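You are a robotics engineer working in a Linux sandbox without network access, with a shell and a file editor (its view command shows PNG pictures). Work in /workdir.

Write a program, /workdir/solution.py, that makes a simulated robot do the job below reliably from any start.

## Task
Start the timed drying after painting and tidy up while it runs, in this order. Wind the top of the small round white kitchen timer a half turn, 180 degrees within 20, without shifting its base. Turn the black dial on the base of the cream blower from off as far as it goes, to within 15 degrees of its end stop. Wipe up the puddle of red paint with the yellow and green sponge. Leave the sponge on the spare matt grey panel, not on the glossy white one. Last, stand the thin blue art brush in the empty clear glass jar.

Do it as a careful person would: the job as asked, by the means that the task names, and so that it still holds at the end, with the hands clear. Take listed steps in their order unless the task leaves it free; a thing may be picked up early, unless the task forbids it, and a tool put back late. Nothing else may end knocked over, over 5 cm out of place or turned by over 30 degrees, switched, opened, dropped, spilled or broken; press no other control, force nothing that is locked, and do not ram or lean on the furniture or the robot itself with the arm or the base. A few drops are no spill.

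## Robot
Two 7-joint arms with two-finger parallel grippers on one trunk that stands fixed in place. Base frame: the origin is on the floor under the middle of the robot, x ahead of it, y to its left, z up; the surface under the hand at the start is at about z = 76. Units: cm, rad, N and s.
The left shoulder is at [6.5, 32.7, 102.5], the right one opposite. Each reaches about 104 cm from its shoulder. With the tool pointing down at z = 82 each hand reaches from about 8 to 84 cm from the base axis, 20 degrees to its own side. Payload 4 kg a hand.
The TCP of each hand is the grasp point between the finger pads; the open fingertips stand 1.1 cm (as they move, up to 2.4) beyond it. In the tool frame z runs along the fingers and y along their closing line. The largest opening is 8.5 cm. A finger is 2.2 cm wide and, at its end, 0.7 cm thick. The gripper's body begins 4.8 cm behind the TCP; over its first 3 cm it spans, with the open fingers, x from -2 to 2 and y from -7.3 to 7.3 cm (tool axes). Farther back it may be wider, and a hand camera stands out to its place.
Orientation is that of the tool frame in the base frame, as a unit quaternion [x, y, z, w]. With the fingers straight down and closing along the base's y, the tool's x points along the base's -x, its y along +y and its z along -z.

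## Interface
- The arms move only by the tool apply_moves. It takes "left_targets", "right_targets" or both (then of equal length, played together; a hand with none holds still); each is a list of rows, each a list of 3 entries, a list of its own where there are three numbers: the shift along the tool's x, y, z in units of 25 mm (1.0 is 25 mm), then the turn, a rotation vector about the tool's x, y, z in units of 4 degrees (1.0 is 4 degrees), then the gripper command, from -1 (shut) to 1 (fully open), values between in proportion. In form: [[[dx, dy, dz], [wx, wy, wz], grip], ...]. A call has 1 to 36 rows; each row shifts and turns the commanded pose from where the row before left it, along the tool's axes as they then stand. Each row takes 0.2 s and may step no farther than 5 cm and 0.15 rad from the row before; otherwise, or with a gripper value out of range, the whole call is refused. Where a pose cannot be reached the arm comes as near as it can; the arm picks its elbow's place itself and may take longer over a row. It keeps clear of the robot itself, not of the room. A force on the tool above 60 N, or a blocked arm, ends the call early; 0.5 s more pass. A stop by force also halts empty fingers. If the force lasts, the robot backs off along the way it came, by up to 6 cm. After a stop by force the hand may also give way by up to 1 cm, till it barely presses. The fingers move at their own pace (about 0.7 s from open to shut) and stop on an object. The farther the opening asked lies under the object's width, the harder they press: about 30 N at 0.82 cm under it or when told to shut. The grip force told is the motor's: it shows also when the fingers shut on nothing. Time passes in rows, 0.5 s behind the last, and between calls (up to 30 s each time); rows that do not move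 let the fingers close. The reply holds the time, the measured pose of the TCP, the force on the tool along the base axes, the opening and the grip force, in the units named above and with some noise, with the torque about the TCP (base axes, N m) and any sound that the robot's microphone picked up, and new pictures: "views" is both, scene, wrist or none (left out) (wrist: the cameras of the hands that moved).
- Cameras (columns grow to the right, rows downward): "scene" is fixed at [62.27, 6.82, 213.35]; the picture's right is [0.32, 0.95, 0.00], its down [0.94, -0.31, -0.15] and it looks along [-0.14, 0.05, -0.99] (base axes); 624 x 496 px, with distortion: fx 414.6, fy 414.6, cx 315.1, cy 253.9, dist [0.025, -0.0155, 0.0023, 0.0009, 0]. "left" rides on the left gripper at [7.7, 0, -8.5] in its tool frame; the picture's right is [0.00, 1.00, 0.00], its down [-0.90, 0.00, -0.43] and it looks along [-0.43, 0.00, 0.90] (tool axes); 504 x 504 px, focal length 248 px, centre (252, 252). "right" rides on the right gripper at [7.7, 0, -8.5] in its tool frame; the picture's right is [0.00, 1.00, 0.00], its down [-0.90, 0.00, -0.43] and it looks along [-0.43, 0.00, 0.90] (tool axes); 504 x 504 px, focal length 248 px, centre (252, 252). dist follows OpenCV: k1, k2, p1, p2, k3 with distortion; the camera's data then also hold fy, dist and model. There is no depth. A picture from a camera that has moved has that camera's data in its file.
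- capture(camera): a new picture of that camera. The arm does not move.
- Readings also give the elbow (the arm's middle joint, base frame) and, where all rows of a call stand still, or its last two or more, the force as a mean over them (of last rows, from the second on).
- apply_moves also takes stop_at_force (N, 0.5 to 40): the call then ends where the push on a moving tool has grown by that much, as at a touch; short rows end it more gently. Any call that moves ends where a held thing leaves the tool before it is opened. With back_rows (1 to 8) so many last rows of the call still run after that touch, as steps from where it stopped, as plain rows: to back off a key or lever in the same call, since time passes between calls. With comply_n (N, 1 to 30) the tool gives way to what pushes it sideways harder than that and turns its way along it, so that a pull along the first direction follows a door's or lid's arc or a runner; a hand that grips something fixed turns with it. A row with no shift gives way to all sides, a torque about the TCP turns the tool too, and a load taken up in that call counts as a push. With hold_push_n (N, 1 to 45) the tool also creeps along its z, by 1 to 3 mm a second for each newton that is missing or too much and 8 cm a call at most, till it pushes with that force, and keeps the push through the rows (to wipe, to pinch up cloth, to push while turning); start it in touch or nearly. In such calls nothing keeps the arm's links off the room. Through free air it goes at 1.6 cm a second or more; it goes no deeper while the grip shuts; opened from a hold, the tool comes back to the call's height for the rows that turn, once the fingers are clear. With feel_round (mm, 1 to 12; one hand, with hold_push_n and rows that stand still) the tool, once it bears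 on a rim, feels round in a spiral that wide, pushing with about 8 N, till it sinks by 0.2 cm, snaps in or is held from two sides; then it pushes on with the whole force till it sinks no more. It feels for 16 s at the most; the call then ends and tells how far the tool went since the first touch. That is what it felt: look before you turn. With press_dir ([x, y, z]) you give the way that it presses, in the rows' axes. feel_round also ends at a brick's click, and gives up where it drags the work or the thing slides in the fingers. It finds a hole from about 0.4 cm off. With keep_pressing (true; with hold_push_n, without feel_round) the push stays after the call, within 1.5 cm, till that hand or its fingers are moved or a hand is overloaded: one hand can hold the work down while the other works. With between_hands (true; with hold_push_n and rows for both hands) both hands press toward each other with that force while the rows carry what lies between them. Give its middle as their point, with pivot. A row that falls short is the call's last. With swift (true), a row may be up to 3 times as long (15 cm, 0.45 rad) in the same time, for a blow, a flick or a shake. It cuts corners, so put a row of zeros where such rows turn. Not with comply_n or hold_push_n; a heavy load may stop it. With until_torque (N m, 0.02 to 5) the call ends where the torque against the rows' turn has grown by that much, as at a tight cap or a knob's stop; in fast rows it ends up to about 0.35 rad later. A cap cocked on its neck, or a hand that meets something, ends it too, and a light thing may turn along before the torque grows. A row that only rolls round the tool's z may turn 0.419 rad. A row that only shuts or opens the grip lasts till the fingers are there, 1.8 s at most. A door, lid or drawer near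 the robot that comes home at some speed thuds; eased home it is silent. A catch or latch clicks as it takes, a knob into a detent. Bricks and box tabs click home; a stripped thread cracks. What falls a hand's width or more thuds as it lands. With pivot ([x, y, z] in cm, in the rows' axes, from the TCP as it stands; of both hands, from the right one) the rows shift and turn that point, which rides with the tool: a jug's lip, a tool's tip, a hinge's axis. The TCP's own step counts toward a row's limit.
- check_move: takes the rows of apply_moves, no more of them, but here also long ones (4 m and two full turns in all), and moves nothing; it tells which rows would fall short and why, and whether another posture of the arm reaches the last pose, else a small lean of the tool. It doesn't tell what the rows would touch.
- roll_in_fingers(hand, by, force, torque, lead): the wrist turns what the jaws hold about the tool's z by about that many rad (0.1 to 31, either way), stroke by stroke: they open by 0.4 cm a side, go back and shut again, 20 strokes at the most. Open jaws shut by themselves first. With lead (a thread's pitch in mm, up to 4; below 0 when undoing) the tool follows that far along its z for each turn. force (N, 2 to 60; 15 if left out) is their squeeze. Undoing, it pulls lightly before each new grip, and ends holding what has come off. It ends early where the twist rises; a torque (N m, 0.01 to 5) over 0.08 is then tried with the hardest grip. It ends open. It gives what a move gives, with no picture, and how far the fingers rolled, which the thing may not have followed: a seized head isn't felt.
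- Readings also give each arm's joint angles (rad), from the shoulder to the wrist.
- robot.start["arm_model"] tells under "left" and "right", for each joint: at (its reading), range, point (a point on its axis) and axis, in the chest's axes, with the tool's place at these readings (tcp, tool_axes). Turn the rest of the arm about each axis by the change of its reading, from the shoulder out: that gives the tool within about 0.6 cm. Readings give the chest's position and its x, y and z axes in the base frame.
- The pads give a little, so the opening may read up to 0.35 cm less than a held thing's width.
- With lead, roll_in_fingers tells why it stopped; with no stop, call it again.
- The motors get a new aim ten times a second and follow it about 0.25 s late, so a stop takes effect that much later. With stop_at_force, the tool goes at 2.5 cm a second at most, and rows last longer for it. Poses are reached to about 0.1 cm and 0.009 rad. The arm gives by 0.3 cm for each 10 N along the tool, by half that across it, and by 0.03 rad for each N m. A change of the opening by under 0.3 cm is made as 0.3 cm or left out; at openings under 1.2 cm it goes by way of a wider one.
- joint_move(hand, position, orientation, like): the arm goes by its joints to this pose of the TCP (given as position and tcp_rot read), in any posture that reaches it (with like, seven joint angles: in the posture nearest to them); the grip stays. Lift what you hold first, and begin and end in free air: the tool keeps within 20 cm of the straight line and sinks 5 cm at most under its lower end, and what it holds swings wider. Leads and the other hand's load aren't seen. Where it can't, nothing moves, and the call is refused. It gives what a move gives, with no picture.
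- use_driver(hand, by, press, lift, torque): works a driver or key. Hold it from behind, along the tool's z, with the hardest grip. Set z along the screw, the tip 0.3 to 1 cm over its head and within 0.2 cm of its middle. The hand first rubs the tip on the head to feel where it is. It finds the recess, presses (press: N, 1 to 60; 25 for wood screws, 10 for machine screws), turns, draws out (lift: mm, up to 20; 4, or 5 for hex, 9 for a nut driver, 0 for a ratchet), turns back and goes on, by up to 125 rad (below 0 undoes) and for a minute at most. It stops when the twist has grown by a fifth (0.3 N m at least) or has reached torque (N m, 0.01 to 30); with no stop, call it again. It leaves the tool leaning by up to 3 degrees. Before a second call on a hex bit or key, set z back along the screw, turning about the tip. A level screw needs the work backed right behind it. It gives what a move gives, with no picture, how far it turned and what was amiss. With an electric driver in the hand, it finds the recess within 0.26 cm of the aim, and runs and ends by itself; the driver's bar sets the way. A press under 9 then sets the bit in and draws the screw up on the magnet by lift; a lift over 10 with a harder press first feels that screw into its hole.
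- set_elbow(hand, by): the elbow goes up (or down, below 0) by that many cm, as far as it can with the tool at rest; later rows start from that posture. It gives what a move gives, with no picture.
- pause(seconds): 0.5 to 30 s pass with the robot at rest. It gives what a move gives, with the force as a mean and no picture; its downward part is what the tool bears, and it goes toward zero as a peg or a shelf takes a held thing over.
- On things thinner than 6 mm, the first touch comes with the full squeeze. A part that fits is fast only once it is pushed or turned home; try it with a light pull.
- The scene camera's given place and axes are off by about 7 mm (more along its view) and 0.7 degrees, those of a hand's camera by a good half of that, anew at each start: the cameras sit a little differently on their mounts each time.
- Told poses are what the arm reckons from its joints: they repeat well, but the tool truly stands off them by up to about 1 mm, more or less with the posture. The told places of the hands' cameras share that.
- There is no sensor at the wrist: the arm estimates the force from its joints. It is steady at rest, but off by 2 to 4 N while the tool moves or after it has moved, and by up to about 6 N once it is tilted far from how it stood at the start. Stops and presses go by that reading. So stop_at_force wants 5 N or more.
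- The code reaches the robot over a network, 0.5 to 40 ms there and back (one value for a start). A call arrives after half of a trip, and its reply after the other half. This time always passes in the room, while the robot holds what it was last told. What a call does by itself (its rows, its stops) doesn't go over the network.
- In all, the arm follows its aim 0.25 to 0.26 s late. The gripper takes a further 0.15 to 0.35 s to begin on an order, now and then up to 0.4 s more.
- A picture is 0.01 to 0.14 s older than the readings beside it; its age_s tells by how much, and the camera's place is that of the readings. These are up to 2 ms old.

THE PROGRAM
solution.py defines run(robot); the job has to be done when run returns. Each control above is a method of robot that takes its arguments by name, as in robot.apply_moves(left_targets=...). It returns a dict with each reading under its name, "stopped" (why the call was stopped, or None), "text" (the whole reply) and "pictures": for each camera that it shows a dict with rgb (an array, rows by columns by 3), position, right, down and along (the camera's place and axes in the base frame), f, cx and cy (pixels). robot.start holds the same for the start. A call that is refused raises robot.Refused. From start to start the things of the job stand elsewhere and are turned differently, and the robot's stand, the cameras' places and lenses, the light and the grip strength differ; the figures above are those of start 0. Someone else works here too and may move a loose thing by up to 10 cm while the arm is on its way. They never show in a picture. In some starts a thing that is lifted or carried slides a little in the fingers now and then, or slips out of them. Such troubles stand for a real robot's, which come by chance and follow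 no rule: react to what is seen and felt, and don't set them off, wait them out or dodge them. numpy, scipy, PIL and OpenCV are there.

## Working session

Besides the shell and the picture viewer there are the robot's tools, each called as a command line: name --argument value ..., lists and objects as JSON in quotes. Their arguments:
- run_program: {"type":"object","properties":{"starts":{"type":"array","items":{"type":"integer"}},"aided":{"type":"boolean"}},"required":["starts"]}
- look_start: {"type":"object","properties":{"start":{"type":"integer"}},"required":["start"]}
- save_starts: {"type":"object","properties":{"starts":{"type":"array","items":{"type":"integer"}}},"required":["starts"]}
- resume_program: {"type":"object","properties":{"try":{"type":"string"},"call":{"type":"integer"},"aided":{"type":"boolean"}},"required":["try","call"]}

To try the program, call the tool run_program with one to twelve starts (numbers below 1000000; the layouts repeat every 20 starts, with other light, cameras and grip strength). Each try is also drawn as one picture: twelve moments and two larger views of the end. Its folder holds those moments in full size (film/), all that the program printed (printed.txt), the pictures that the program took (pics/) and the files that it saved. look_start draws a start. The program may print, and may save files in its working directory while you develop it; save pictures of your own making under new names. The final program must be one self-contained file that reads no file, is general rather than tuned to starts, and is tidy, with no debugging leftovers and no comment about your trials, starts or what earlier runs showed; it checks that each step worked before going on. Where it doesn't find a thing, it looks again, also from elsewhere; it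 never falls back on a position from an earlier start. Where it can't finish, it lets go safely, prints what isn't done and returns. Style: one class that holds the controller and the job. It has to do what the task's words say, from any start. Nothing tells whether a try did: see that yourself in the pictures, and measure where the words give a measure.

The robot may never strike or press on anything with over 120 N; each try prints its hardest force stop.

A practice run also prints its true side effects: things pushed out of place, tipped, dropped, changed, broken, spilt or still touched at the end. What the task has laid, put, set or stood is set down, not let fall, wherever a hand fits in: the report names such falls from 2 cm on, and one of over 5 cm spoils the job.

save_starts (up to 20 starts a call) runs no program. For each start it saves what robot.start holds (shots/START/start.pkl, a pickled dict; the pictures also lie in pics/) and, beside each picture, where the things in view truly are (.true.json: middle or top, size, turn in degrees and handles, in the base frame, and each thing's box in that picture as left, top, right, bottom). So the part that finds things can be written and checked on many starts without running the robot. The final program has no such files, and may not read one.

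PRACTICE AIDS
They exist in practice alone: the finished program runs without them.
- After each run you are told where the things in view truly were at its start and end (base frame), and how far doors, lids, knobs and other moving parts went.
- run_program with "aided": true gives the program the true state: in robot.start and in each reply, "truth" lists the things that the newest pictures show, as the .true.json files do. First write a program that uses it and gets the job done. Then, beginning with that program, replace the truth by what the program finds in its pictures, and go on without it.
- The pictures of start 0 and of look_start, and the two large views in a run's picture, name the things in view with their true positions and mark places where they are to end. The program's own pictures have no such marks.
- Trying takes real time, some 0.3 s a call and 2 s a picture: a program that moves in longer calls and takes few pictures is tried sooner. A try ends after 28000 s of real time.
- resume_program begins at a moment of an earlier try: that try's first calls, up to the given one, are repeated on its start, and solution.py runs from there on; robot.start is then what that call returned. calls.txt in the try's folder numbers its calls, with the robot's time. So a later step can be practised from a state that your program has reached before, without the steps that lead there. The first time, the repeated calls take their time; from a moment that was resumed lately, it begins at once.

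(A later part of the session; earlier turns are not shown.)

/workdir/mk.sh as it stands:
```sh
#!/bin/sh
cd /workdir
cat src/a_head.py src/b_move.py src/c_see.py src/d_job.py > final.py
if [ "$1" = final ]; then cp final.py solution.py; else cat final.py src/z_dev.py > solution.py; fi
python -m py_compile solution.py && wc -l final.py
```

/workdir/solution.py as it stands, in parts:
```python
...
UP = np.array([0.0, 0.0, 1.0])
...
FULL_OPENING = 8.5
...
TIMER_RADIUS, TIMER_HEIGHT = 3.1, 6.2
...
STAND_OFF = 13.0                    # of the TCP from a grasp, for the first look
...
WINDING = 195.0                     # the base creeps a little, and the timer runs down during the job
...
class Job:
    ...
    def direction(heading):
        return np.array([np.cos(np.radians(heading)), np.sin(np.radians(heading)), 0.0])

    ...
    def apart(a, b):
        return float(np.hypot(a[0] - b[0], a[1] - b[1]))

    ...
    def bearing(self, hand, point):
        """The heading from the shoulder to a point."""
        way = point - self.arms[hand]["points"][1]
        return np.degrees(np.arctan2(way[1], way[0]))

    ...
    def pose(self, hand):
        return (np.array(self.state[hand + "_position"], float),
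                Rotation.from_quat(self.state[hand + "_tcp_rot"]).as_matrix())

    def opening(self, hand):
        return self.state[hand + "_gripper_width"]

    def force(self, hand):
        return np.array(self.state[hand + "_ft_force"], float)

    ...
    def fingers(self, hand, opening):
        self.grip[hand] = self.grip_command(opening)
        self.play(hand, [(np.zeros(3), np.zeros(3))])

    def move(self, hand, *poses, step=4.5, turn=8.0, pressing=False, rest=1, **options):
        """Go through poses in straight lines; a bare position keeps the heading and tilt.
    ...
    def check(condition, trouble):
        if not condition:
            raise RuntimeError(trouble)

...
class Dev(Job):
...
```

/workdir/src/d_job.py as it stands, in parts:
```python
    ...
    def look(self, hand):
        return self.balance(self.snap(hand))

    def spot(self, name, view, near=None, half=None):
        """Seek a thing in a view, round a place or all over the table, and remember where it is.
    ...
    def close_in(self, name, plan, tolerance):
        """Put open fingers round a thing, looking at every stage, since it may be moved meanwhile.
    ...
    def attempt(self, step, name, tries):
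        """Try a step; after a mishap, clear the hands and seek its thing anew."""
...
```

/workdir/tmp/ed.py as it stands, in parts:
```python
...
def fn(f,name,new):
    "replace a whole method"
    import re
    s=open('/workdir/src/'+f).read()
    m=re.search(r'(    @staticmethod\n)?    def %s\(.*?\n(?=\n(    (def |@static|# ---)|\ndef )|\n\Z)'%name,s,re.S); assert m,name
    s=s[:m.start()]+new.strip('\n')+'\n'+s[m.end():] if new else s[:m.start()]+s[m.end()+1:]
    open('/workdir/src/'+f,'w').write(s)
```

```bash
cd /workdir; cat src/b_move.py; cat tmp/x8.py
```

```text
    def __init__(self, robot):
        self.robot = robot
        self.state = dict(robot.start)
        self.arms = {hand: self.read_arm(hand) for hand in HANDS}
        self.grip = {hand: self.grip_command(self.opening(hand)) for hand in HANDS}
        self.at = {}            # each hand's last pose
        self.leaning = {}       # the commanded pose of a hand that presses on something
        self.taken_from = {}    # the pose at which a hand picked up what it holds
        self.known = {}         # where each thing was last seen
        self.blower_head = None
        self.dial_off = None    # the pointer's heading before it was first turned
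        self.wound = 0.0
        self.sides_tried = []   # at the jar: the headings of the holding and of the watching hand
        self.table_tint = {}
        self.mounts = {hand: self.read_mount(hand) for hand in HANDS}
        self.mount_error = {hand: np.zeros(3) for hand in HANDS}

    # ------------------------------------------------------------------ geometry

    @staticmethod
    def direction(heading):
        return np.array([np.cos(np.radians(heading)), np.sin(np.radians(heading)), 0.0])

    @staticmethod
    def wrap(angle, period=360):
        return (angle + period / 2) % period - period / 2

    @staticmethod
    def level(point, height):
        """The point moved to this height over the table."""
        return np.array([point[0], point[1], TABLE + height])

    @staticmethod
    def apart(a, b):
        return float(np.hypot(a[0] - b[0], a[1] - b[1]))

    @staticmethod
    def tool_axes(heading, tilt):
        return Rotation.from_euler("ZY", [heading, -tilt], degrees=True).as_matrix() * [1, -1, -1]

    @staticmethod
    def other(hand):
        return HANDS[hand == "left"]

    def bearing(self, hand, point):
        """The heading from the shoulder to a point."""
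        way = point - self.arms[hand]["points"][1]
        return np.degrees(np.arctan2(way[1], way[0]))

    def read_arm(self, hand):
        model = self.state["arm_model"][hand]
        chest, origin = np.array(self.state["chest axes"], float), np.array(self.state["chest position"], float)
        axes = np.array(model["axis"]) @ chest
        return {"zero": np.array(model["at"]), "range": np.array(model["range"]).T,
                "points": np.array(model["point"]) @ chest + origin,
                "axes": axes / np.linalg.norm(axes, axis=1, keepdims=True),
                "tcp": np.array(model["tcp"]) @ chest + origin,
                "tool": Rotation.from_matrix((np.array(model["tool_axes"]) @ chest).T).as_matrix()}

    def read_mount(self, hand):
        """The tool's axes and place in its camera's axes, as told."""
        picture, (position, axes) = self.state["pictures"][hand], self.pose(hand)
        camera = np.array([picture["right"], picture["down"], picture["along"]])
        return camera @ axes, camera @ (position - picture["position"])

    def forward(self, hand, joints):
        """The tool's place and axes at these joint angles, and each joint's place and axis."""
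        arm = self.arms[hand]
        turns = Rotation.from_rotvec(arm["axes"] * (joints - arm["zero"])[:, None]).as_matrix()
        turn, shift, points, axes = np.eye(3), np.zeros(3), [], []
        for point, axis, own_turn in zip(arm["points"], arm["axes"], turns):
            points.append(turn @ point + shift)
            axes.append(turn @ axis)
            turn = turn @ own_turn
            shift = points[-1] - turn @ point
        return turn @ arm["tcp"] + shift, turn @ arm["tool"], np.array(points), np.array(axes)

    def posture(self, hand, position, heading, tilt):
        """Elbow-up joint angles for a pose, and their room to the limits in rad (below 0: out of reach)."""
        axes, (low, high) = self.tool_axes(heading, tilt), self.arms[hand]["range"]
        bearing = self.bearing(hand, position - 31 * axes[:, 2])
        side = 1 if hand == "left" else -1
        roll = self.wrap(heading - bearing) * np.cos(np.radians(tilt)) ** 2
        joints = np.array([-side * np.radians(bearing), 0.6, 0, 1.2, 0, 1.0, -side * np.radians(roll)])
        for step in range(50):
            tcp, tool, points, joint_axes = self.forward(hand, joints)
            error = np.r_[(position - tcp) / 30, Rotation.from_matrix(axes @ tool.T).as_rotvec()]
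            if step > 20 and abs(error).max() < 1e-3:
                return joints, float(np.minimum(joints - low, high - joints).min())
            jacobian = np.vstack([np.cross(joint_axes, tcp - points).T / 30, joint_axes.T])
            inverse = jacobian.T @ np.linalg.inv(jacobian @ jacobian.T + 1e-3 * np.eye(6))
            relax = -joints * [0, 0, 0.3, 0, 0.15, 0, 0.03] * (step < 20)
            change = inverse @ (error - jacobian @ relax) + relax
            joints = np.clip(joints + change / max(1, abs(change).max() / 0.3), low, high)
        return joints, -float(abs(error).max())

    def hand_balls(self, position, heading, tilt, opening):
        """The hand from the pads back to the wrist as balls: their middles and radii."""
        balls = [(0, 0, -8, 3.9), (0, 0, -14, 4.6), (0, 0, -22, 4.8), (0, 0, -31, 5.5),
                 (7.8, 0, -8.6, 2.7), (5.5, 0, -16.3, 3.2), (-4, 0, -10.3, 2.5)]
        for side in (1, -1):
            balls += [(0, side * (opening / 2 + 0.3), 1.1, 1.2), (0, side * (opening / 2 + 0.6), -0.8, 1.3),
                      (0, side * (opening / 2 + 1.4), -3.2, 1.6), (0, side * (opening / 4 + 3.6), -6.3, 2.0)]
        balls = np.array(balls)
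        return balls[:, :3] @ self.tool_axes(heading, tilt).T + position, balls[:, 3]

    def gap(self, middles, radii, but=None):
        """How far some balls stay from the jar, the timer, the blower's head and the robot's own deck."""
        gaps = [(middles[:, 0] - DECK_FRONT, middles[:, 2] - DECK_TOP)]
        for name, radius, height in (("jar", JAR_RADIUS, JAR_HEIGHT), ("timer", TIMER_RADIUS, TIMER_HEIGHT)):
            if name in self.known and name != but:
                beside = np.linalg.norm((middles - self.known[name]["place"])[:, :2], axis=1) - radius
                gaps.append((beside, middles[:, 2] - TABLE - height))
        if self.blower_head:
            face, axis = self.blower_head
            depth = (middles - face) @ axis
            gaps.append((np.linalg.norm(middles - face - depth[:, None] * axis, axis=1) - HEAD_RADIUS, -depth))
        return min((np.hypot(beside.clip(0), above.clip(0)) - radii).min() for beside, above in gaps)

    def clearance(self, position, heading, tilt, opening, but=None):
        return self.gap(*self.hand_balls(position, heading, tilt, opening), but)

    def ease(self, hand, position, heading, tilt, opening, but=None):
        """How well a pose suits the arm: 1 with room to spare all round, 0 or less if it won't do."""
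        return min(self.posture(hand, position, heading, tilt)[1] / 0.3,
                   self.clearance(position, heading, tilt, opening, but) / 1.5, 1)

    # ------------------------------------------------------------------ moving

    def pose(self, hand):
        return (np.array(self.state[hand + "_position"], float),
                Rotation.from_quat(self.state[hand + "_tcp_rot"]).as_matrix())

    def opening(self, hand):
        return self.state[hand + "_gripper_width"]

    def force(self, hand):
        return np.array(self.state[hand + "_ft_force"], float)

    @staticmethod
    def grip_command(opening):
        return float(np.clip(2 * opening / FULL_OPENING - 1, -1, 1))

    def play(self, hand, rows, **options):
        """Send rows of (shift, turn) in the tool's axes; False if the call ended early."""
        rows = [[(shift / 2.5).tolist(), (np.degrees(turn) / 4).tolist(), self.grip[hand]] for shift, turn in rows]
        for first in range(0, len(rows), 36):
            self.state.update(self.robot.apply_moves(**{hand + "_targets": rows[first:first + 36]}, **options))
            if self.state["stopped"]:
                return False
        return True

    def fingers(self, hand, opening):
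        self.grip[hand] = self.grip_command(opening)
        self.play(hand, [(np.zeros(3), np.zeros(3))])

    def move(self, hand, *poses, step=4.5, turn=8.0, pressing=False, rest=1, **options):
        """Go through poses in straight lines; a bare position keeps the heading and tilt.

        While it presses, the arm gives, so the next move goes on from the commanded pose.
        """
        position, axes = self.leaning.pop(hand, None) or self.pose(hand)
        last, rows = np.r_[position, self.at[hand][1:]], []
        for pose in poses:
            goal = np.r_[pose[0], pose[1:]] if isinstance(pose, tuple) else np.r_[pose, last[3:]]
            count = max(np.linalg.norm((goal - last)[:3]) / step, np.linalg.norm((goal - last)[3:]) / turn)
            for point in np.linspace(last, goal, int(count) + 2)[1:]:
                twist = Rotation.from_matrix(axes.T @ self.tool_axes(*point[3:])).as_rotvec()
                parts = int(np.linalg.norm(twist) / 0.148) + 1
                for _ in range(parts):
                    rows.append((axes.T @ (point[:3] - position) / parts, twist / parts))
                    axes = axes @ Rotation.from_rotvec(twist / parts).as_matrix()
                position = point[:3]
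            last = goal
        whole = self.play(hand, rows + [(np.zeros(3), np.zeros(3))] * rest, **options)
        if whole and pressing:
            self.leaning[hand] = position, axes
        reached, tool = self.pose(hand)
        halfway = (self.at[hand][1] + last[3]) / 2
        heading = halfway + self.wrap(np.degrees(np.arctan2(tool[0, 1], -tool[1, 1])) - halfway)
        tilt = np.degrees(np.arctan2(tool[2, 0], -tool[2, 2]))
        there = pressing or (np.linalg.norm(reached - position) < 0.6
                             and np.hypot(heading - last[3], tilt - last[4]) < 4)
        self.at[hand] = (last[:3], *last[3:]) if whole and there else (reached, heading, tilt)
        return whole and there

    def swing(self, hand, position, heading, tilt):
        """Go by the joints into the elbow-up posture for a pose."""
        joints, _ = self.posture(hand, position, heading, tilt)
        orientation = Rotation.from_matrix(self.tool_axes(heading, tilt)).as_quat()
        self.state.update(self.robot.joint_move(hand=hand, position=position.tolist(),
                                                orientation=orientation.tolist(), like=joints.tolist()))
        self.leaning.pop(hand, None)
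        self.at[hand] = position, heading, tilt
        self.check(np.linalg.norm(self.pose(hand)[0] - position) < 1.5, f"the {hand} arm did not get there")

    def unwound(self, hand, position, heading):
        """The same heading, counted the way round that the wrist can turn."""
        bearing = self.bearing(hand, position)
        return bearing + self.wrap(heading - bearing)

    def travel(self, hand, position, heading, tilt, height=TRAVEL_HEIGHT):
        """Go to a pose in free air, over the top of what stands on the table."""
        start, old_heading, old_tilt = self.at[hand]
        goal = position, self.unwound(hand, position, heading), tilt
        poses = [goal]
        if self.apart(start, position) > 6 or abs(goal[1] - old_heading) > 30:
            poses = [self.level(start, max(height, start[2] - TABLE)),
                     (self.level(position, max(height, position[2] - TABLE)), *goal[1:]), goal]
        if not self.move(hand, *poses):
            self.check(not self.state["stopped"], f"the {hand} arm was stopped: {self.state['stopped']}")
            self.swing(hand, self.level(position, max(height + 4, position[2] - TABLE)), *goal[1:])
            self.check(self.move(hand, goal), f"the {hand} arm can't reach its goal")

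    def go_home(self, hand):
        """Park a hand high at its own side, open and out of the other one's way."""
        side = 1 if hand == "left" else -1
        home = np.array([38, 54 * side, TABLE + 36])
        if np.linalg.norm(self.pose(hand)[0] - home) > 1:
            self.travel(hand, home, 20 * side, 0)
        if self.opening(hand) < FULL_OPENING - 0.3:
            self.fingers(hand, FULL_OPENING)

    def feel_down(self, hand, position):
        """Go slowly to a place; True if something was touched on the way."""
        return not self.move(hand, position, step=0.5, stop_at_force=6)

    def lift(self, hand, by):
        return self.move(hand, self.pose(hand)[0] + by * UP, step=2.5)

    @staticmethod
    def check(condition, trouble):
        if not condition:
            raise RuntimeError(trouble)

import glob,pickle,re,numpy as np
for run in sorted(glob.glob('runs/01[459]_*')):
    Y=[];
    for f in sorted(glob.glob(run+'/v??.pkl')):
        T={t['name']:t for t in pickle.load(open(f,'rb'))['truth']}
        if 'kitchen timer' in T or 'dial' in T: Y.append((f[-6:-4],T.get('kitchen timer',{}).get('yaw'),T.get('dial',{}).get('now'),T.get('dial',{}).get('centre')))
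    a=[y for y in Y if y[2] is not None and y[2]<1]; b=[y for y in Y if y[2] is not None and y[2]>100]
    if not b: continue
    ya=[y[1] for y in a if y[1] is not None]; yb=[y[1] for y in b if y[1] is not None]
    L=open(run+'/log.txt').read().split('STEP wind')[1].split('END')[0]
    F=re.findall(r'(\w) n=\d+ p=.*? t=(\S+) F=\[(.*?)\] Tz=(\S+) w=(\S+) g=(\S+)',L); F=[f for f in F if float(f[5])>10]
    print(run[5:],'now %.0f'%b[0][2],'yaw',ya and yb and yb[0]-ya[-1],'shift',(np.array(b[0][3])-a[-1][3])[:2].round(1),F[0][0],'tilt',F[0][1],'g',F[0][5],'Fz',[round(float(f[2].split()[2])) for f in F])
```

```bash
cd /workdir; python tmp/pk.py tmp/m.png 3 1 runs/019_start31/v11 runs/019_start31/v12 runs/019_start31/v14 runs/020_start31/v14 runs/020_start35/v12 runs/020_start35/v14; cat tmp/pk.py
```

```text
import cv2,sys,pickle,numpy as np
out,cols,sc=sys.argv[1],int(sys.argv[2]),float(sys.argv[3]); ims=[]
for f in sys.argv[4:]:
    i=np.ascontiguousarray(pickle.load(open('runs/'+f+'.pkl','rb'))['pic']['rgb'][...,::-1]); i=cv2.resize(i,(int(i.shape[1]*504/i.shape[0]*sc),int(504*sc)),interpolation=cv2.INTER_CUBIC if sc>1 else cv2.INTER_AREA)
    cv2.putText(i,f,(4,14),0,0.45,(0,255,255),1); ims.append(i)
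while len(ims)%cols: ims.append(ims[0]*0)
cv2.imwrite(out,np.vstack([np.hstack(ims[k:k+cols]) for k in range(0,len(ims),cols)]))Traceback (most recent call last):
  File "/workdir/tmp/pk.py", line 4, in <module>
    i=np.ascontiguousarray(pickle.load(open('runs/'+f+'.pkl','rb'))['pic']['rgb'][...,::-1]); i=cv2.resize(i,(int(i.shape[1]*504/i.shape[0]*sc),int(504*sc)),interpolation=cv2.INTER_CUBIC if sc>1 else cv2.INTER_AREA)
                                       ~~~~^^^^^^^^^^^^^^^^^^^^^^^
FileNotFoundError: [Errno 2] No such file or directory: 'runs/runs/019_start31/v11.pkl'
```

View /workdir/tmp/m.png

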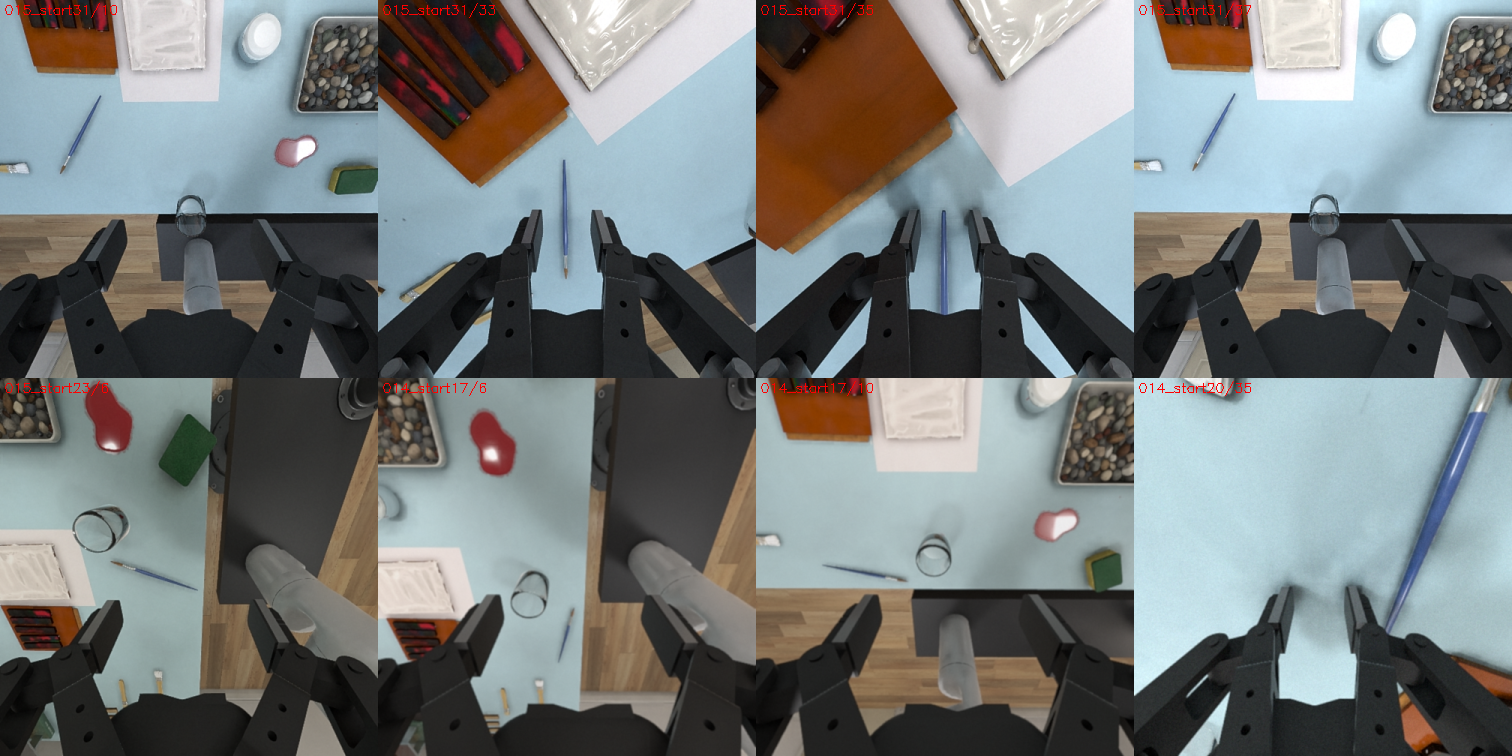

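```bash
cd /workdir; python tmp/pk.py tmp/m.png 3 1 019_start31/v11 019_start31/v12 019_start31/v14 020_start31/v14 020_start35/v12 020_start35/v14
```

```text
(no output)
```

View /workdir/tmp/m.png

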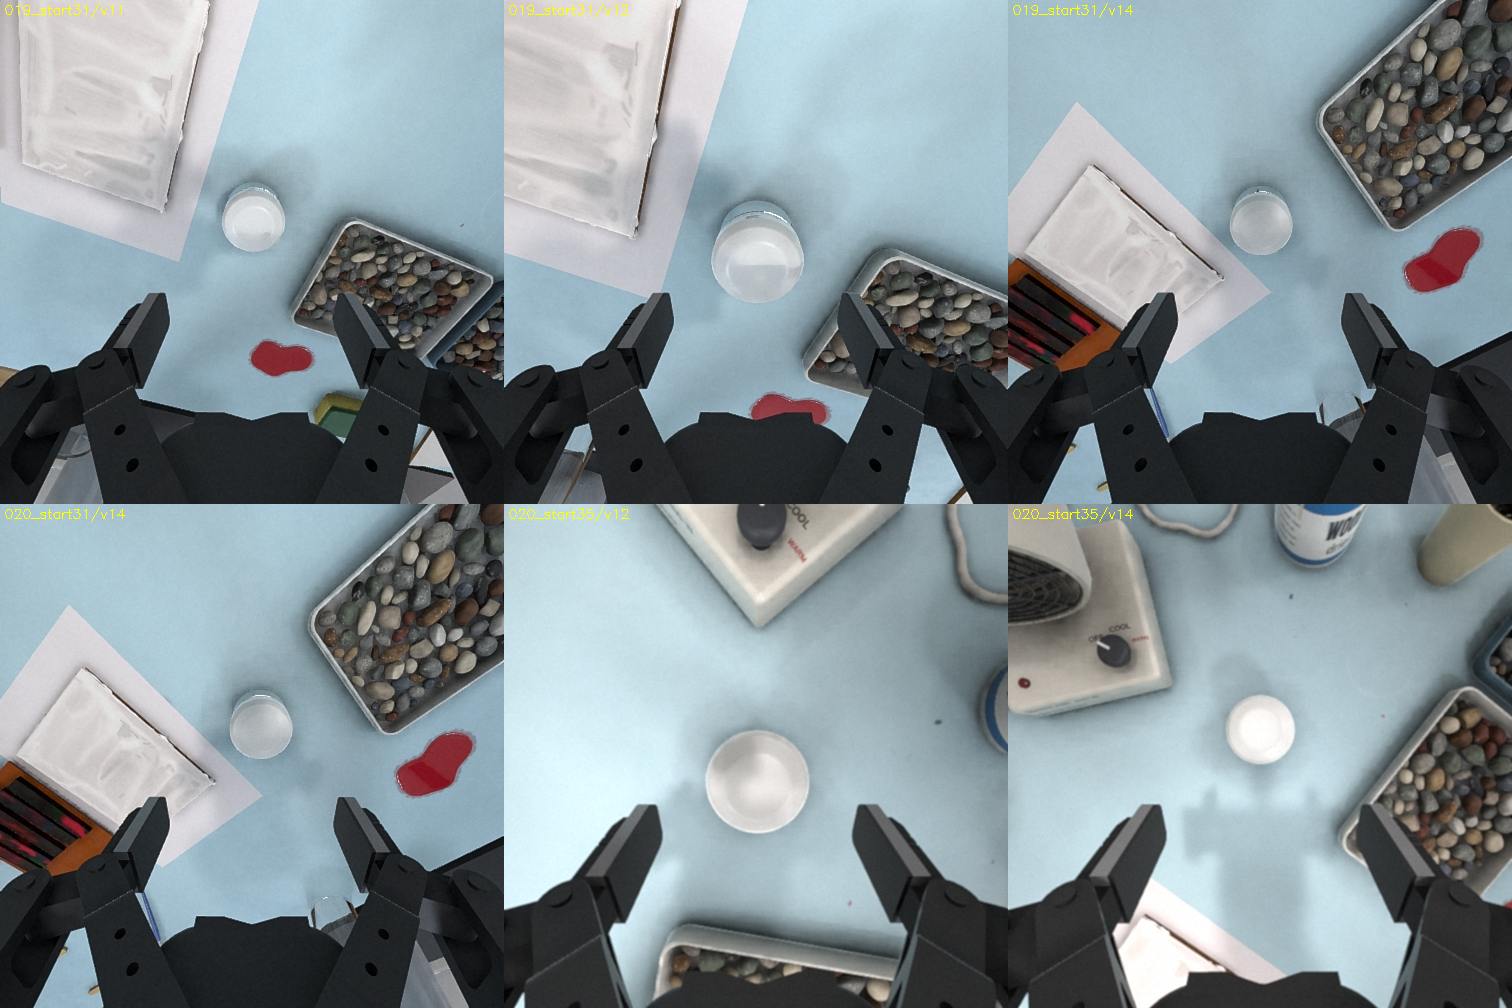

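```bash
cd /workdir; cat src/z_dev.py; ls runs/020_start31 runs/020_start35; sed -n 1,200p runs/020_start35/calls.txt | tail -32 | cut -c1-260; grep -i -h -o 'sound[^|]*' runs/019_*/log.txt | sort | uniq -c | head; grep -A34 'STEP wind' runs/020_start31/log.txt | tail -22 | cut -c1-220;  grep -A34 'STEP wind' runs/019_start31/log.txt | tail -22 | cut -c1-220
```

```text
# ---- development wrapper
import builtins, pickle, traceback, time
_log = open('log.txt', 'a')
np.set_printoptions(precision=2, suppress=True, linewidth=200)
_print = builtins.print
def log(*a): _print(*a, file=_log, flush=True)
def print(*a): log('PRINT', *a); _print(*a)
class Dev(Job):
    n = 0
    truth = {}
    def tr(self, rep):
        for t in rep.get('truth', []) or []:
            if 'pebble' not in t['name']: self.truth[t['name']] = t
    def play(self, hand, rows, **o):
        r = super().play(hand, rows, **o); s = self.state
        heard = [l for l in s['text'].split('\n') if l.startswith('heard')]
        p, R = self.pose(hand)
        if len(rows) > 0: log(f"  t={s['clock']:.1f} {hand[0]} n={len(rows)} p={p} h={np.degrees(np.arctan2(R[0,1],-R[1,1])):.1f} t={np.degrees(np.arctan2(R[2,0],-R[2,2])):.1f} F={s[hand+'_ft_force']} Tz={s[hand+'_ft_torque'][2]} w={self.opening(hand)} g={s[hand+'_grasp_force']}", o or '', s['stopped'] or '', heard or '')
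        return r
    def calibrate(self, hand, views):
        r = super().calibrate(hand, views); log('  CAL', hand, self.mount_error[hand], r); return r
    def swing(self, hand, *a):
        log('  SWING', hand, a); super().swing(hand, *a)
    def snap(self, hand):
        rep = self.robot.capture(camera=hand); self.truth = {}; self.tr(rep); self.n += 1
        pickle.dump(dict(pic=rep['pictures'][hand], cam=hand, pose=self.pose(hand), truth=list(self.truth.values()), error=self.mount_error[hand], tint=self.table_tint.get(hand), width=self.opening(hand)), open('v%02d.pkl' % self.n, 'wb'))
        v = self.make_view(hand, rep['pictures'][hand]); v['n'] = self.n; v['truth'] = self.truth
        log(f'  LOOK v{self.n:02d}', hand, {k: t['now'] for k, t in self.truth.items() if 'now' in t} or '', {'base': self.truth['kitchen timer'].get('yaw')} if 'kitchen timer' in self.truth else '')
        return v
    def spot(self, name, view, *a, **k):
        f = super().spot(name, view, *a, **k)
        t = view['truth'].get({'timer': 'dial', 'dial': 'blower dial', 'panel': 'bare panel', 'jar': 'rinsing jar', 'brush': 'art brush'}.get(name, name))
        if f or a: log(f"  SPOT {name} v{view['n']:02d}", f and '%s s=%.2f h=%.0f' % (f['place'][:2], f['score'], f.get('heading', 0)), ('err %s' % (f['place'][:2] - (t.get('centre') or t['top'])[:2])) if f and t else '')
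        return f
    def watch(self, hand, held):
        r = super().watch(hand, held); p, R = self.pose(hand); t = self.truth.get('art brush')
        log('  WATCH', r[1], ('err', p + R @ (r[1][0] + 11.25 * r[1][1]) - t['centre']) if t and r[1] else ''); return r
    def blue_in_mouth(self, view):
        r = super().blue_in_mouth(view); log('  INMOUTH', r); return r
    def panel_stayed(self, view):
        r = super().panel_stayed(view); log('  STAYED', r); return r
    def paint_left(self, *a):
        r = super().paint_left(*a); log('  PAINT', len(r)); return r
    def attempt(self, step, name, tries):
        t = time.process_time(); log('STEP', step.__name__, self.state['clock']); r = super().attempt(step, name, tries)
        log('END', step.__name__, r, self.state['clock'], 'cpu %.1f' % (time.process_time() - t), 'wound', self.wound, 'dialled', self.dial_off is not None and 'dial' in self.known and self.dialled()); return r
def run(robot):
    try: Dev(robot).run()
    except Exception: log(traceback.format_exc()); raise
runs/020_start31:
calls.txt
film
film.png
log.txt
pics
printed.txt
solution.py
v01.pkl
v02.pkl
v03.pkl
v04.pkl
v05.pkl
v06.pkl
v07.pkl
v08.pkl
v09.pkl
v10.pkl
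v11.pkl
v12.pkl
v13.pkl
v14.pkl

runs/020_start35:
calls.txt
film
film.png
log.txt
pics
printed.txt
solution.py
v01.pkl
v02.pkl
v03.pkl
v04.pkl
v05.pkl
v06.pkl
v07.pkl
v08.pkl
v09.pkl
v10.pkl
v11.pkl
v12.pkl
v13.pkl
v14.pkl
27 77.4 s apply_moves
28 78.1 s apply_moves
29 78.1 s capture
30 79.7 s apply_moves
31 79.7 s capture
32 80.5 s apply_moves
33 83.0 s apply_moves
34 83.0 s capture
35 83.9 s apply_moves
36 84.9 s apply_moves
37 86.7 s apply_moves
38 88.2 s apply_moves
39 89.1 s apply_moves
40 91.6 s apply_moves
41 92.7 s apply_moves
42 94.0 s apply_moves
43 96.5 s apply_moves
44 98.3 s apply_moves
45 99.9 s apply_moves
46 100.8 s apply_moves
47 103.3 s apply_moves
48 104.4 s apply_moves
49 105.5 s apply_moves
50 108.0 s apply_moves
51 109.8 s apply_moves
52 111.3 s apply_moves
53 112.2 s apply_moves
54 114.5 s apply_moves
55 115.7 s apply_moves
56 116.8 s apply_moves
57 118.3 s apply_moves
58 118.3 s capture
  t=87.1 l n=2 p=[59.81 23.2  82.26] h=21.9 t=-0.4 F=[0.1, 0.6, 0.0] Tz=-0.05 w=8.51 g=0.1   
  t=88.9 l n=1 p=[59.81 23.19 82.31] h=21.9 t=-0.4 F=[-0.4, 1.0, -0.2] Tz=-0.05 w=6.22 g=19.7   
  t=90.4 l n=5 p=[59.98 23.18 81.54] h=21.9 t=0.5 F=[-2.1, 0.6, 16.0] Tz=0.11 w=6.22 g=19.8   
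  t=91.3 l n=2 p=[60.02 23.21 81.24] h=21.9 t=0.6 F=[-2.4, 0.0, 16.8] Tz=-0.07 w=6.22 g=20.0   
  t=92.2 l n=2 p=[60.02 23.19 81.05] h=21.9 t=0.8 F=[-1.3, -0.1, 19.4] Tz=-0.03 w=6.22 g=19.7   
  t=94.7 l n=10 p=[60.25 22.86 81.01] h=-43.9 t=0.9 F=[4.2, -3.2, 16.0] Tz=0.19 w=6.22 g=19.5   
  t=96.2 l n=4 p=[59.77 23.28 82.11] h=-44.0 t=-0.1 F=[0.3, 0.4, 0.4] Tz=0.01 w=6.22 g=19.1   
  t=97.5 l n=1 p=[59.77 23.3  82.23] h=-44.0 t=-0.1 F=[0.5, 0.2, 0.0] Tz=-0.01 w=8.47 g=0.1   
  t=100.0 l n=10 p=[59.76 23.26 82.21] h=22.0 t=0.2 F=[1.4, 0.2, 0.4] Tz=-0.14 w=8.47 g=0.1   
  t=101.8 l n=1 p=[59.78 23.32 82.24] h=22.0 t=0.1 F=[1.1, 0.0, 2.1] Tz=-0.1 w=6.14 g=19.9   
  t=103.3 l n=5 p=[60.1  23.15 81.5 ] h=22.0 t=0.9 F=[0.4, 1.8, 16.5] Tz=0.01 w=6.1 g=19.8   
  t=104.2 l n=2 p=[60.09 23.14 81.22] h=21.9 t=0.9 F=[0.0, 1.8, 16.7] Tz=0.0 w=6.1 g=19.8   
  t=105.1 l n=2 p=[60.11 23.16 81.06] h=22.0 t=0.9 F=[-0.2, 1.7, 19.6] Tz=0.07 w=6.1 g=19.1   
  t=107.6 l n=10 p=[60.25 22.84 81.  ] h=-43.8 t=0.9 F=[2.2, 0.1, 17.8] Tz=0.25 w=6.1 g=19.0   
  t=108.9 l n=4 p=[59.78 23.13 82.12] h=-44.0 t=0.0 F=[0.4, 0.7, -2.2] Tz=-0.12 w=6.1 g=19.2   
  t=110.2 l n=1 p=[59.79 23.12 82.14] h=-44.0 t=0.0 F=[0.3, 0.8, -0.5] Tz=-0.14 w=8.51 g=0.0   
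  t=112.7 l n=10 p=[59.79 23.18 82.2 ] h=21.8 t=-0.1 F=[0.6, 0.0, -0.7] Tz=0.13 w=8.51 g=0.1   
  t=114.5 l n=1 p=[59.81 23.12 82.21] h=21.9 t=-0.1 F=[0.4, 0.5, 1.8] Tz=0.02 w=6.22 g=18.9   
  t=116.0 l n=5 p=[60.05 23.15 81.42] h=21.7 t=0.7 F=[-0.6, 0.5, 17.1] Tz=-0.03 w=6.22 g=20.1   
  t=116.9 l n=2 p=[60.1  23.15 81.09] h=21.8 t=0.6 F=[-0.8, 1.0, 16.8] Tz=-0.06 w=6.14 g=19.6   
  t=117.8 l n=2 p=[60.1  23.15 81.08] h=21.7 t=0.7 F=[-2.6, 1.5, 22.3] Tz=-0.07 w=6.14 g=19.3   
  t=120.1 l n=9 p=[60.2  23.   81.08] h=-40.9 t=0.8 F=[1.5, -0.2, 17.9] Tz=0.13 w=6.14 g=19.5   
  t=86.5 l n=2 p=[59.86 23.13 82.13] h=21.9 t=-0.0 F=[1.3, 0.2, 0.8] Tz=-0.01 w=8.51 g=0.1   
  t=88.1 l n=1 p=[59.86 23.16 82.22] h=21.9 t=0.2 F=[0.6, 1.7, 2.5] Tz=0.05 w=6.22 g=19.4   
  t=89.4 l n=4 p=[59.87 23.18 81.92] h=21.9 t=0.8 F=[-0.6, 1.4, 16.6] Tz=-0.02 w=6.22 g=19.8   
  t=91.9 l n=10 p=[59.93 23.44 81.77] h=-43.7 t=0.4 F=[0.9, 3.0, 14.6] Tz=-0.07 w=6.22 g=19.9   
  t=93.0 l n=2 p=[59.71 23.2  82.07] h=-43.9 t=0.1 F=[-0.5, -0.2, -1.8] Tz=-0.12 w=6.22 g=20.0   
  t=94.3 l n=1 p=[59.72 23.2  82.17] h=-43.9 t=0.1 F=[-0.4, -0.5, -2.3] Tz=-0.11 w=8.51 g=0.2   
  t=96.8 l n=10 p=[59.7  23.18 82.15] h=21.8 t=0.1 F=[0.8, 0.4, 0.0] Tz=-0.05 w=8.51 g=0.1   
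  t=98.6 l n=1 p=[59.77 23.17 82.2 ] h=21.8 t=0.2 F=[0.7, -1.2, -0.4] Tz=0.06 w=6.1 g=20.0   
  t=99.9 l n=4 p=[59.84 23.18 81.93] h=21.9 t=0.3 F=[-1.2, -0.5, 17.0] Tz=0.05 w=6.1 g=19.5   
  t=102.4 l n=10 p=[59.83 23.15 81.84] h=-43.7 t=0.4 F=[-0.5, 0.6, 14.9] Tz=-0.01 w=6.1 g=19.5   
  t=103.3 l n=2 p=[59.77 23.24 82.07] h=-43.8 t=-0.1 F=[1.8, 1.0, -2.1] Tz=0.11 w=6.1 g=19.8   
  t=104.4 l n=1 p=[59.78 23.24 82.19] h=-44.3 t=-0.1 F=[0.7, 0.4, -1.2] Tz=0.13 w=8.51 g=0.0   
  t=106.9 l n=10 p=[59.82 23.19 82.17] h=22.0 t=-0.1 F=[0.1, -0.2, -0.1] Tz=0.01 w=8.51 g=0.1   
  t=108.5 l n=1 p=[59.78 23.21 82.19] h=22.0 t=-0.1 F=[-1.5, 0.6, 2.7] Tz=0.09 w=6.22 g=19.9   
  t=109.8 l n=4 p=[59.81 23.2  81.92] h=22.1 t=0.3 F=[-1.7, 1.7, 17.0] Tz=0.02 w=6.22 g=19.6   
  t=112.1 l n=9 p=[59.79 23.05 81.78] h=-41.2 t=0.3 F=[-2.2, 1.2, 14.8] Tz=0.02 w=6.22 g=19.7   
  t=113.0 l n=2 p=[59.84 23.15 82.12] h=-41.2 t=-0.2 F=[0.6, 1.3, 0.2] Tz=0.03 w=6.22 g=19.0   
  t=114.3 l n=1 p=[59.83 23.15 82.21] h=-41.2 t=-0.1 F=[0.2, 0.4, 0.2] Tz=-0.02 w=8.47 g=0.0   
  t=115.8 l n=5 p=[59.9  23.2  95.19] h=-41.2 t=-0.1 F=[0.7, 0.1, -0.3] Tz=-0.13 w=8.47 g=0.0   
  LOOK v14 left {'dial': 190.1, 'blower dial': -0.0} {'base': 55.0}
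  SPOT timer v14 [59.55 23.29] s=0.90 h=0 err [-0.05  0.09]
END wind_timer True 115.8 cpu 0.4 wound 195.0 dialled False
```

```bash
cd /workdir; grep -h -o "\['heard.*" runs/*/log.txt | sed 's/[0-9.]\+/N/g' | sort | uniq -c | sort -rn | head; cat runs/020_start35/printed.txt | head; cat tmp/ed.py
```

```text
     97 ['heard: click']
      3 ['heard: thud']
def ed(f,*pairs):
    s=open('/workdir/src/'+f).read()
    for a,b in zip(pairs[::2],pairs[1::2]):
        assert s.count(a)==1,(f,s.count(a),a)
        s=s.replace(a,b)
    open('/workdir/src/'+f,'w').write(s)
def fn(f,name,new):
    "replace a whole method"
    import re
    s=open('/workdir/src/'+f).read()
    m=re.search(r'(    @staticmethod\n)?    def %s\(.*?\n(?=\n(    (def |@static|# ---)|\ndef )|\n\Z)'%name,s,re.S); assert m,name
    s=s[:m.start()]+new.strip('\n')+'\n'+s[m.end():] if new else s[:m.start()]+s[m.end()+1:]
    open('/workdir/src/'+f,'w').write(s)
```

```bash
cd /workdir; cat > tmp/e.py <<'E'
from ed import *
fn('d_job.py','wind_timer','''
    def hold_timer_down(self, hand, position, tilt):
        """Grip the top and bear down on it, no harder than the pads can without sliding onto the base."""
        idle = self.force(hand)[2]
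        self.fingers(hand, 0)
        self.check(abs(self.opening(hand) - 2 * TIMER_RADIUS) < 0.5, "the timer isn't in the fingers")
        push = min(0.55 * self.state[hand + "_grasp_force"], 17)
        for depth in (1.2, 1.5, 1.8, 2.1):
            pressed = position - depth * UP - tilt / 70 * self.direction(self.bearing(hand, position))
            self.move(hand, pressed, step=0.5, pressing=True)
            if self.force(hand)[2] - idle > push:
                break
        self.check(self.force(hand)[2] - idle > 6, "the timer's base isn't held down")
        self.check(self.pose(hand)[0][2] > position[2] - 0.8, "the fingers slid down the timer")
        return pressed

    def wind_timer(self):
        """Wind clockwise in strokes, bearing down so that the table holds the loose base."""
        hand = self.close_in("timer", self.plan_timer, 0.6)
        position, heading, tilt = self.at[hand]
        while self.wound < WINDING - 6:
            stroke = min(WINDING / 3 + 1, WINDING - self.wound)
            self.check(self.move(hand, (position, heading, tilt)), "the hand met something at the timer")
            pressed = self.hold_timer_down(hand, position, tilt)
            whole = self.move(hand, (pressed, heading - stroke, tilt), pressing=True)
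            self.wound += heading - self.at[hand][1]
            self.move(hand, position, step=0.7, pressing=True, rest=0)
            self.fingers(hand, FULL_OPENING)
            self.check(whole, "the hand met something while winding")
        self.move(hand, position + 4 * UP, position - STAND_OFF * self.pose(hand)[1][:, 2])
        seen = self.spot("timer", self.look(hand), position, 5)
        self.check(seen and self.apart(seen["place"], position) < 1.5, "the timer's base did not stay put")
''')
E
(cd tmp; python e.py); ./mk.sh; cat >> solution.py <<'E'
def run(robot):
    j = Dev(robot); j.attempt(j.survey, None, 1); j.attempt(j.wind_timer, 'timer', 1)
E
python tmp/x8.py | cut -c1-200
```

```text
1155 final.py
014_start13 now 190 yaw -3.0 shift [ 0.1 -0.1] l tilt 22.2 g 30.1 Fz [-2, 12, 14, 4, 5, 16, 17, 5, -2, 11, 15, 3]
014_start14 now 190 yaw -4.0 shift [0.2 0. ] r tilt 12.2 g 29.2 Fz [0, 13, 12, 0, 0, 14, 12, -2, 0, 12, 11, 0]
014_start17 now 192 yaw -1.0 shift [0.3 0. ] l tilt -0.2 g 33.0 Fz [0, 19, 18, 0, -2, 18, 18, 0, -1, 18, 19, 0]
014_start20 now 190 yaw -5.0 shift [ 0.1 -0.1] l tilt 12.2 g 24.3 Fz [1, 16, 20, 5, 0, 12, 13, 1, 0, 13, 15, 4]
014_start21 now 191 yaw -2.0 shift [-0.2  0. ] l tilt 0.1 g 40.1 Fz [1, 17, 15, 2, 3, 19, 18, 4, 3, 17, 19, 2]
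014_start22 now 191 yaw -3.0 shift [ 0.  -0.1] r tilt 11.8 g 27.7 Fz [0, 17, 15, 1, -1, 14, 13, 0, 1, 16, 14, -1]
014_start4 now 193 yaw 0.0 shift [-0.1  0. ] r tilt 0.3 g 25.5 Fz [3, 19, 18, 2, 0, 16, 16, 0, 0, 17, 16, 2]
014_start7 now 191 yaw -3.0 shift [ 0.1 -0.1] l tilt -0.1 g 36.7 Fz [-1, 16, 18, 1, 0, 16, 15, -1, 1, 19, 18, 1]
015_start23 now 188 yaw -6.0 shift [0.  0.3] r tilt 12.0 g 20.7 Fz [2, 17, 16, 2, 2, 17, 15, 2, 2, 16, 15, 2]
015_start24 now 193 yaw 0.0 shift [ 0.  -0.1] r tilt -0.5 g 44.3 Fz [1, 18, 17, 2, 0, 16, 15, 1, 0, 16, 15, 1]
015_start26 now 192 yaw -2.0 shift [-0.3  0. ] l tilt 0.3 g 21.0 Fz [1, 14, 14, 0, 1, 14, 16, 0, 2, 16, 17, 2]
015_start27 now 190 yaw -3.0 shift [0.1 0.1] l tilt 0.4 g 40.2 Fz [1, 18, 15, 3, -1, 16, 16, 1, -2, 14, 16, 0]
015_start28 now 192 yaw -1.0 shift [ 0.  -0.1] l tilt 0.0 g 20.8 Fz [1, 19, 20, -1, -2, 18, 16, -2, -1, 19, 15, -2]
015_start29 now 190 yaw -6.0 shift [0.2 0. ] r tilt 12.2 g 30.7 Fz [0, 16, 14, 0, 1, 18, 18, 3, 0, 15, 17, 2]
015_start30 now 193 yaw 1.0 shift [-0.3  0. ] l tilt -0.2 g 25.3 Fz [2, 21, 19, 1, 4, 24, 25, 3, 1, 19, 20, 0]
015_start31 now 186 yaw -7.0 shift [-0.1  0.2] l tilt -0.5 g 19.7 Fz [0, 17, 16, 0, 0, 17, 14, 0, 0, 17, 16, 1]
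015_start32 now 192 yaw -1.0 shift [0. 0.] r tilt 12.1 g 41.3 Fz [-2, 13, 13, -1, 1, 16, 15, 0, -3, 12, 14, 0]
015_start33 now 192 yaw -1.0 shift [ 0.1 -0.2] l tilt 21.7 g 35.3 Fz [2, 14, 15, 2, 2, 14, 17, 4, -1, 10, 13, 2]
015_start34 now 192 yaw -2.0 shift [-0.1  0.1] r tilt 12.2 g 26.4 Fz [2, 15, 15, 2, 0, 14, 12, 2, 0, 13, 13, 2]
019_start25 now 188 yaw -6.0 shift [ 0.  -0.3] r tilt 11.9 g 39.6 Fz [1, 14, 11, -2, 3, 16, 16, 3, 0, 13, 15, 2]
019_start31 now 190 yaw -4.0 shift [-0.6  0. ] l tilt 0.2 g 19.4 Fz [2, 17, 15, -2, 0, 17, 15, -2, 3, 17, 15, 0]
019_start35 now 184 yaw -10.0 shift [0.3 0.1] l tilt 22.1 g 43.9 Fz [6, 19, 17, 6, 5, 18, 16, 5, 3, 16, 14, 4]
019_start36 now 190 yaw -2.0 shift [0. 0.] r tilt 12.3 g 20.2 Fz [2, 16, 12, 0, 0, 15, 14, 1, 0, 15, 13, 0]
019_start37 now 194 yaw 1.0 shift [-0.2  0.1] l tilt -0.3 g 28.8 Fz [2, 21, 20, 2, 1, 19, 18, 1, 0, 20, 18, -1]
019_start38 now 191 yaw -3.0 shift [ 0.  -0.1] r tilt 12.1 g 22.7 Fz [0, 16, 15, 1, 0, 14, 15, 2, 0, 15, 15, 2]
```

```bash
cd /workdir; sed -i 's/for depth in (1.2, 1.5, 1.8, 2.1)/for depth in (1.3, 1.6, 1.9, 2.2)/' src/d_job.py; ./mk.sh; cat >> solution.py <<'E'
def run(robot):
    j = Dev(robot); j.attempt(j.survey, None, 1); j.attempt(j.wind_timer, 'timer', 1)
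E
sed -i "s/01\[459\]_/021_/" tmp/x8.py
```

```text
1155 final.py
```

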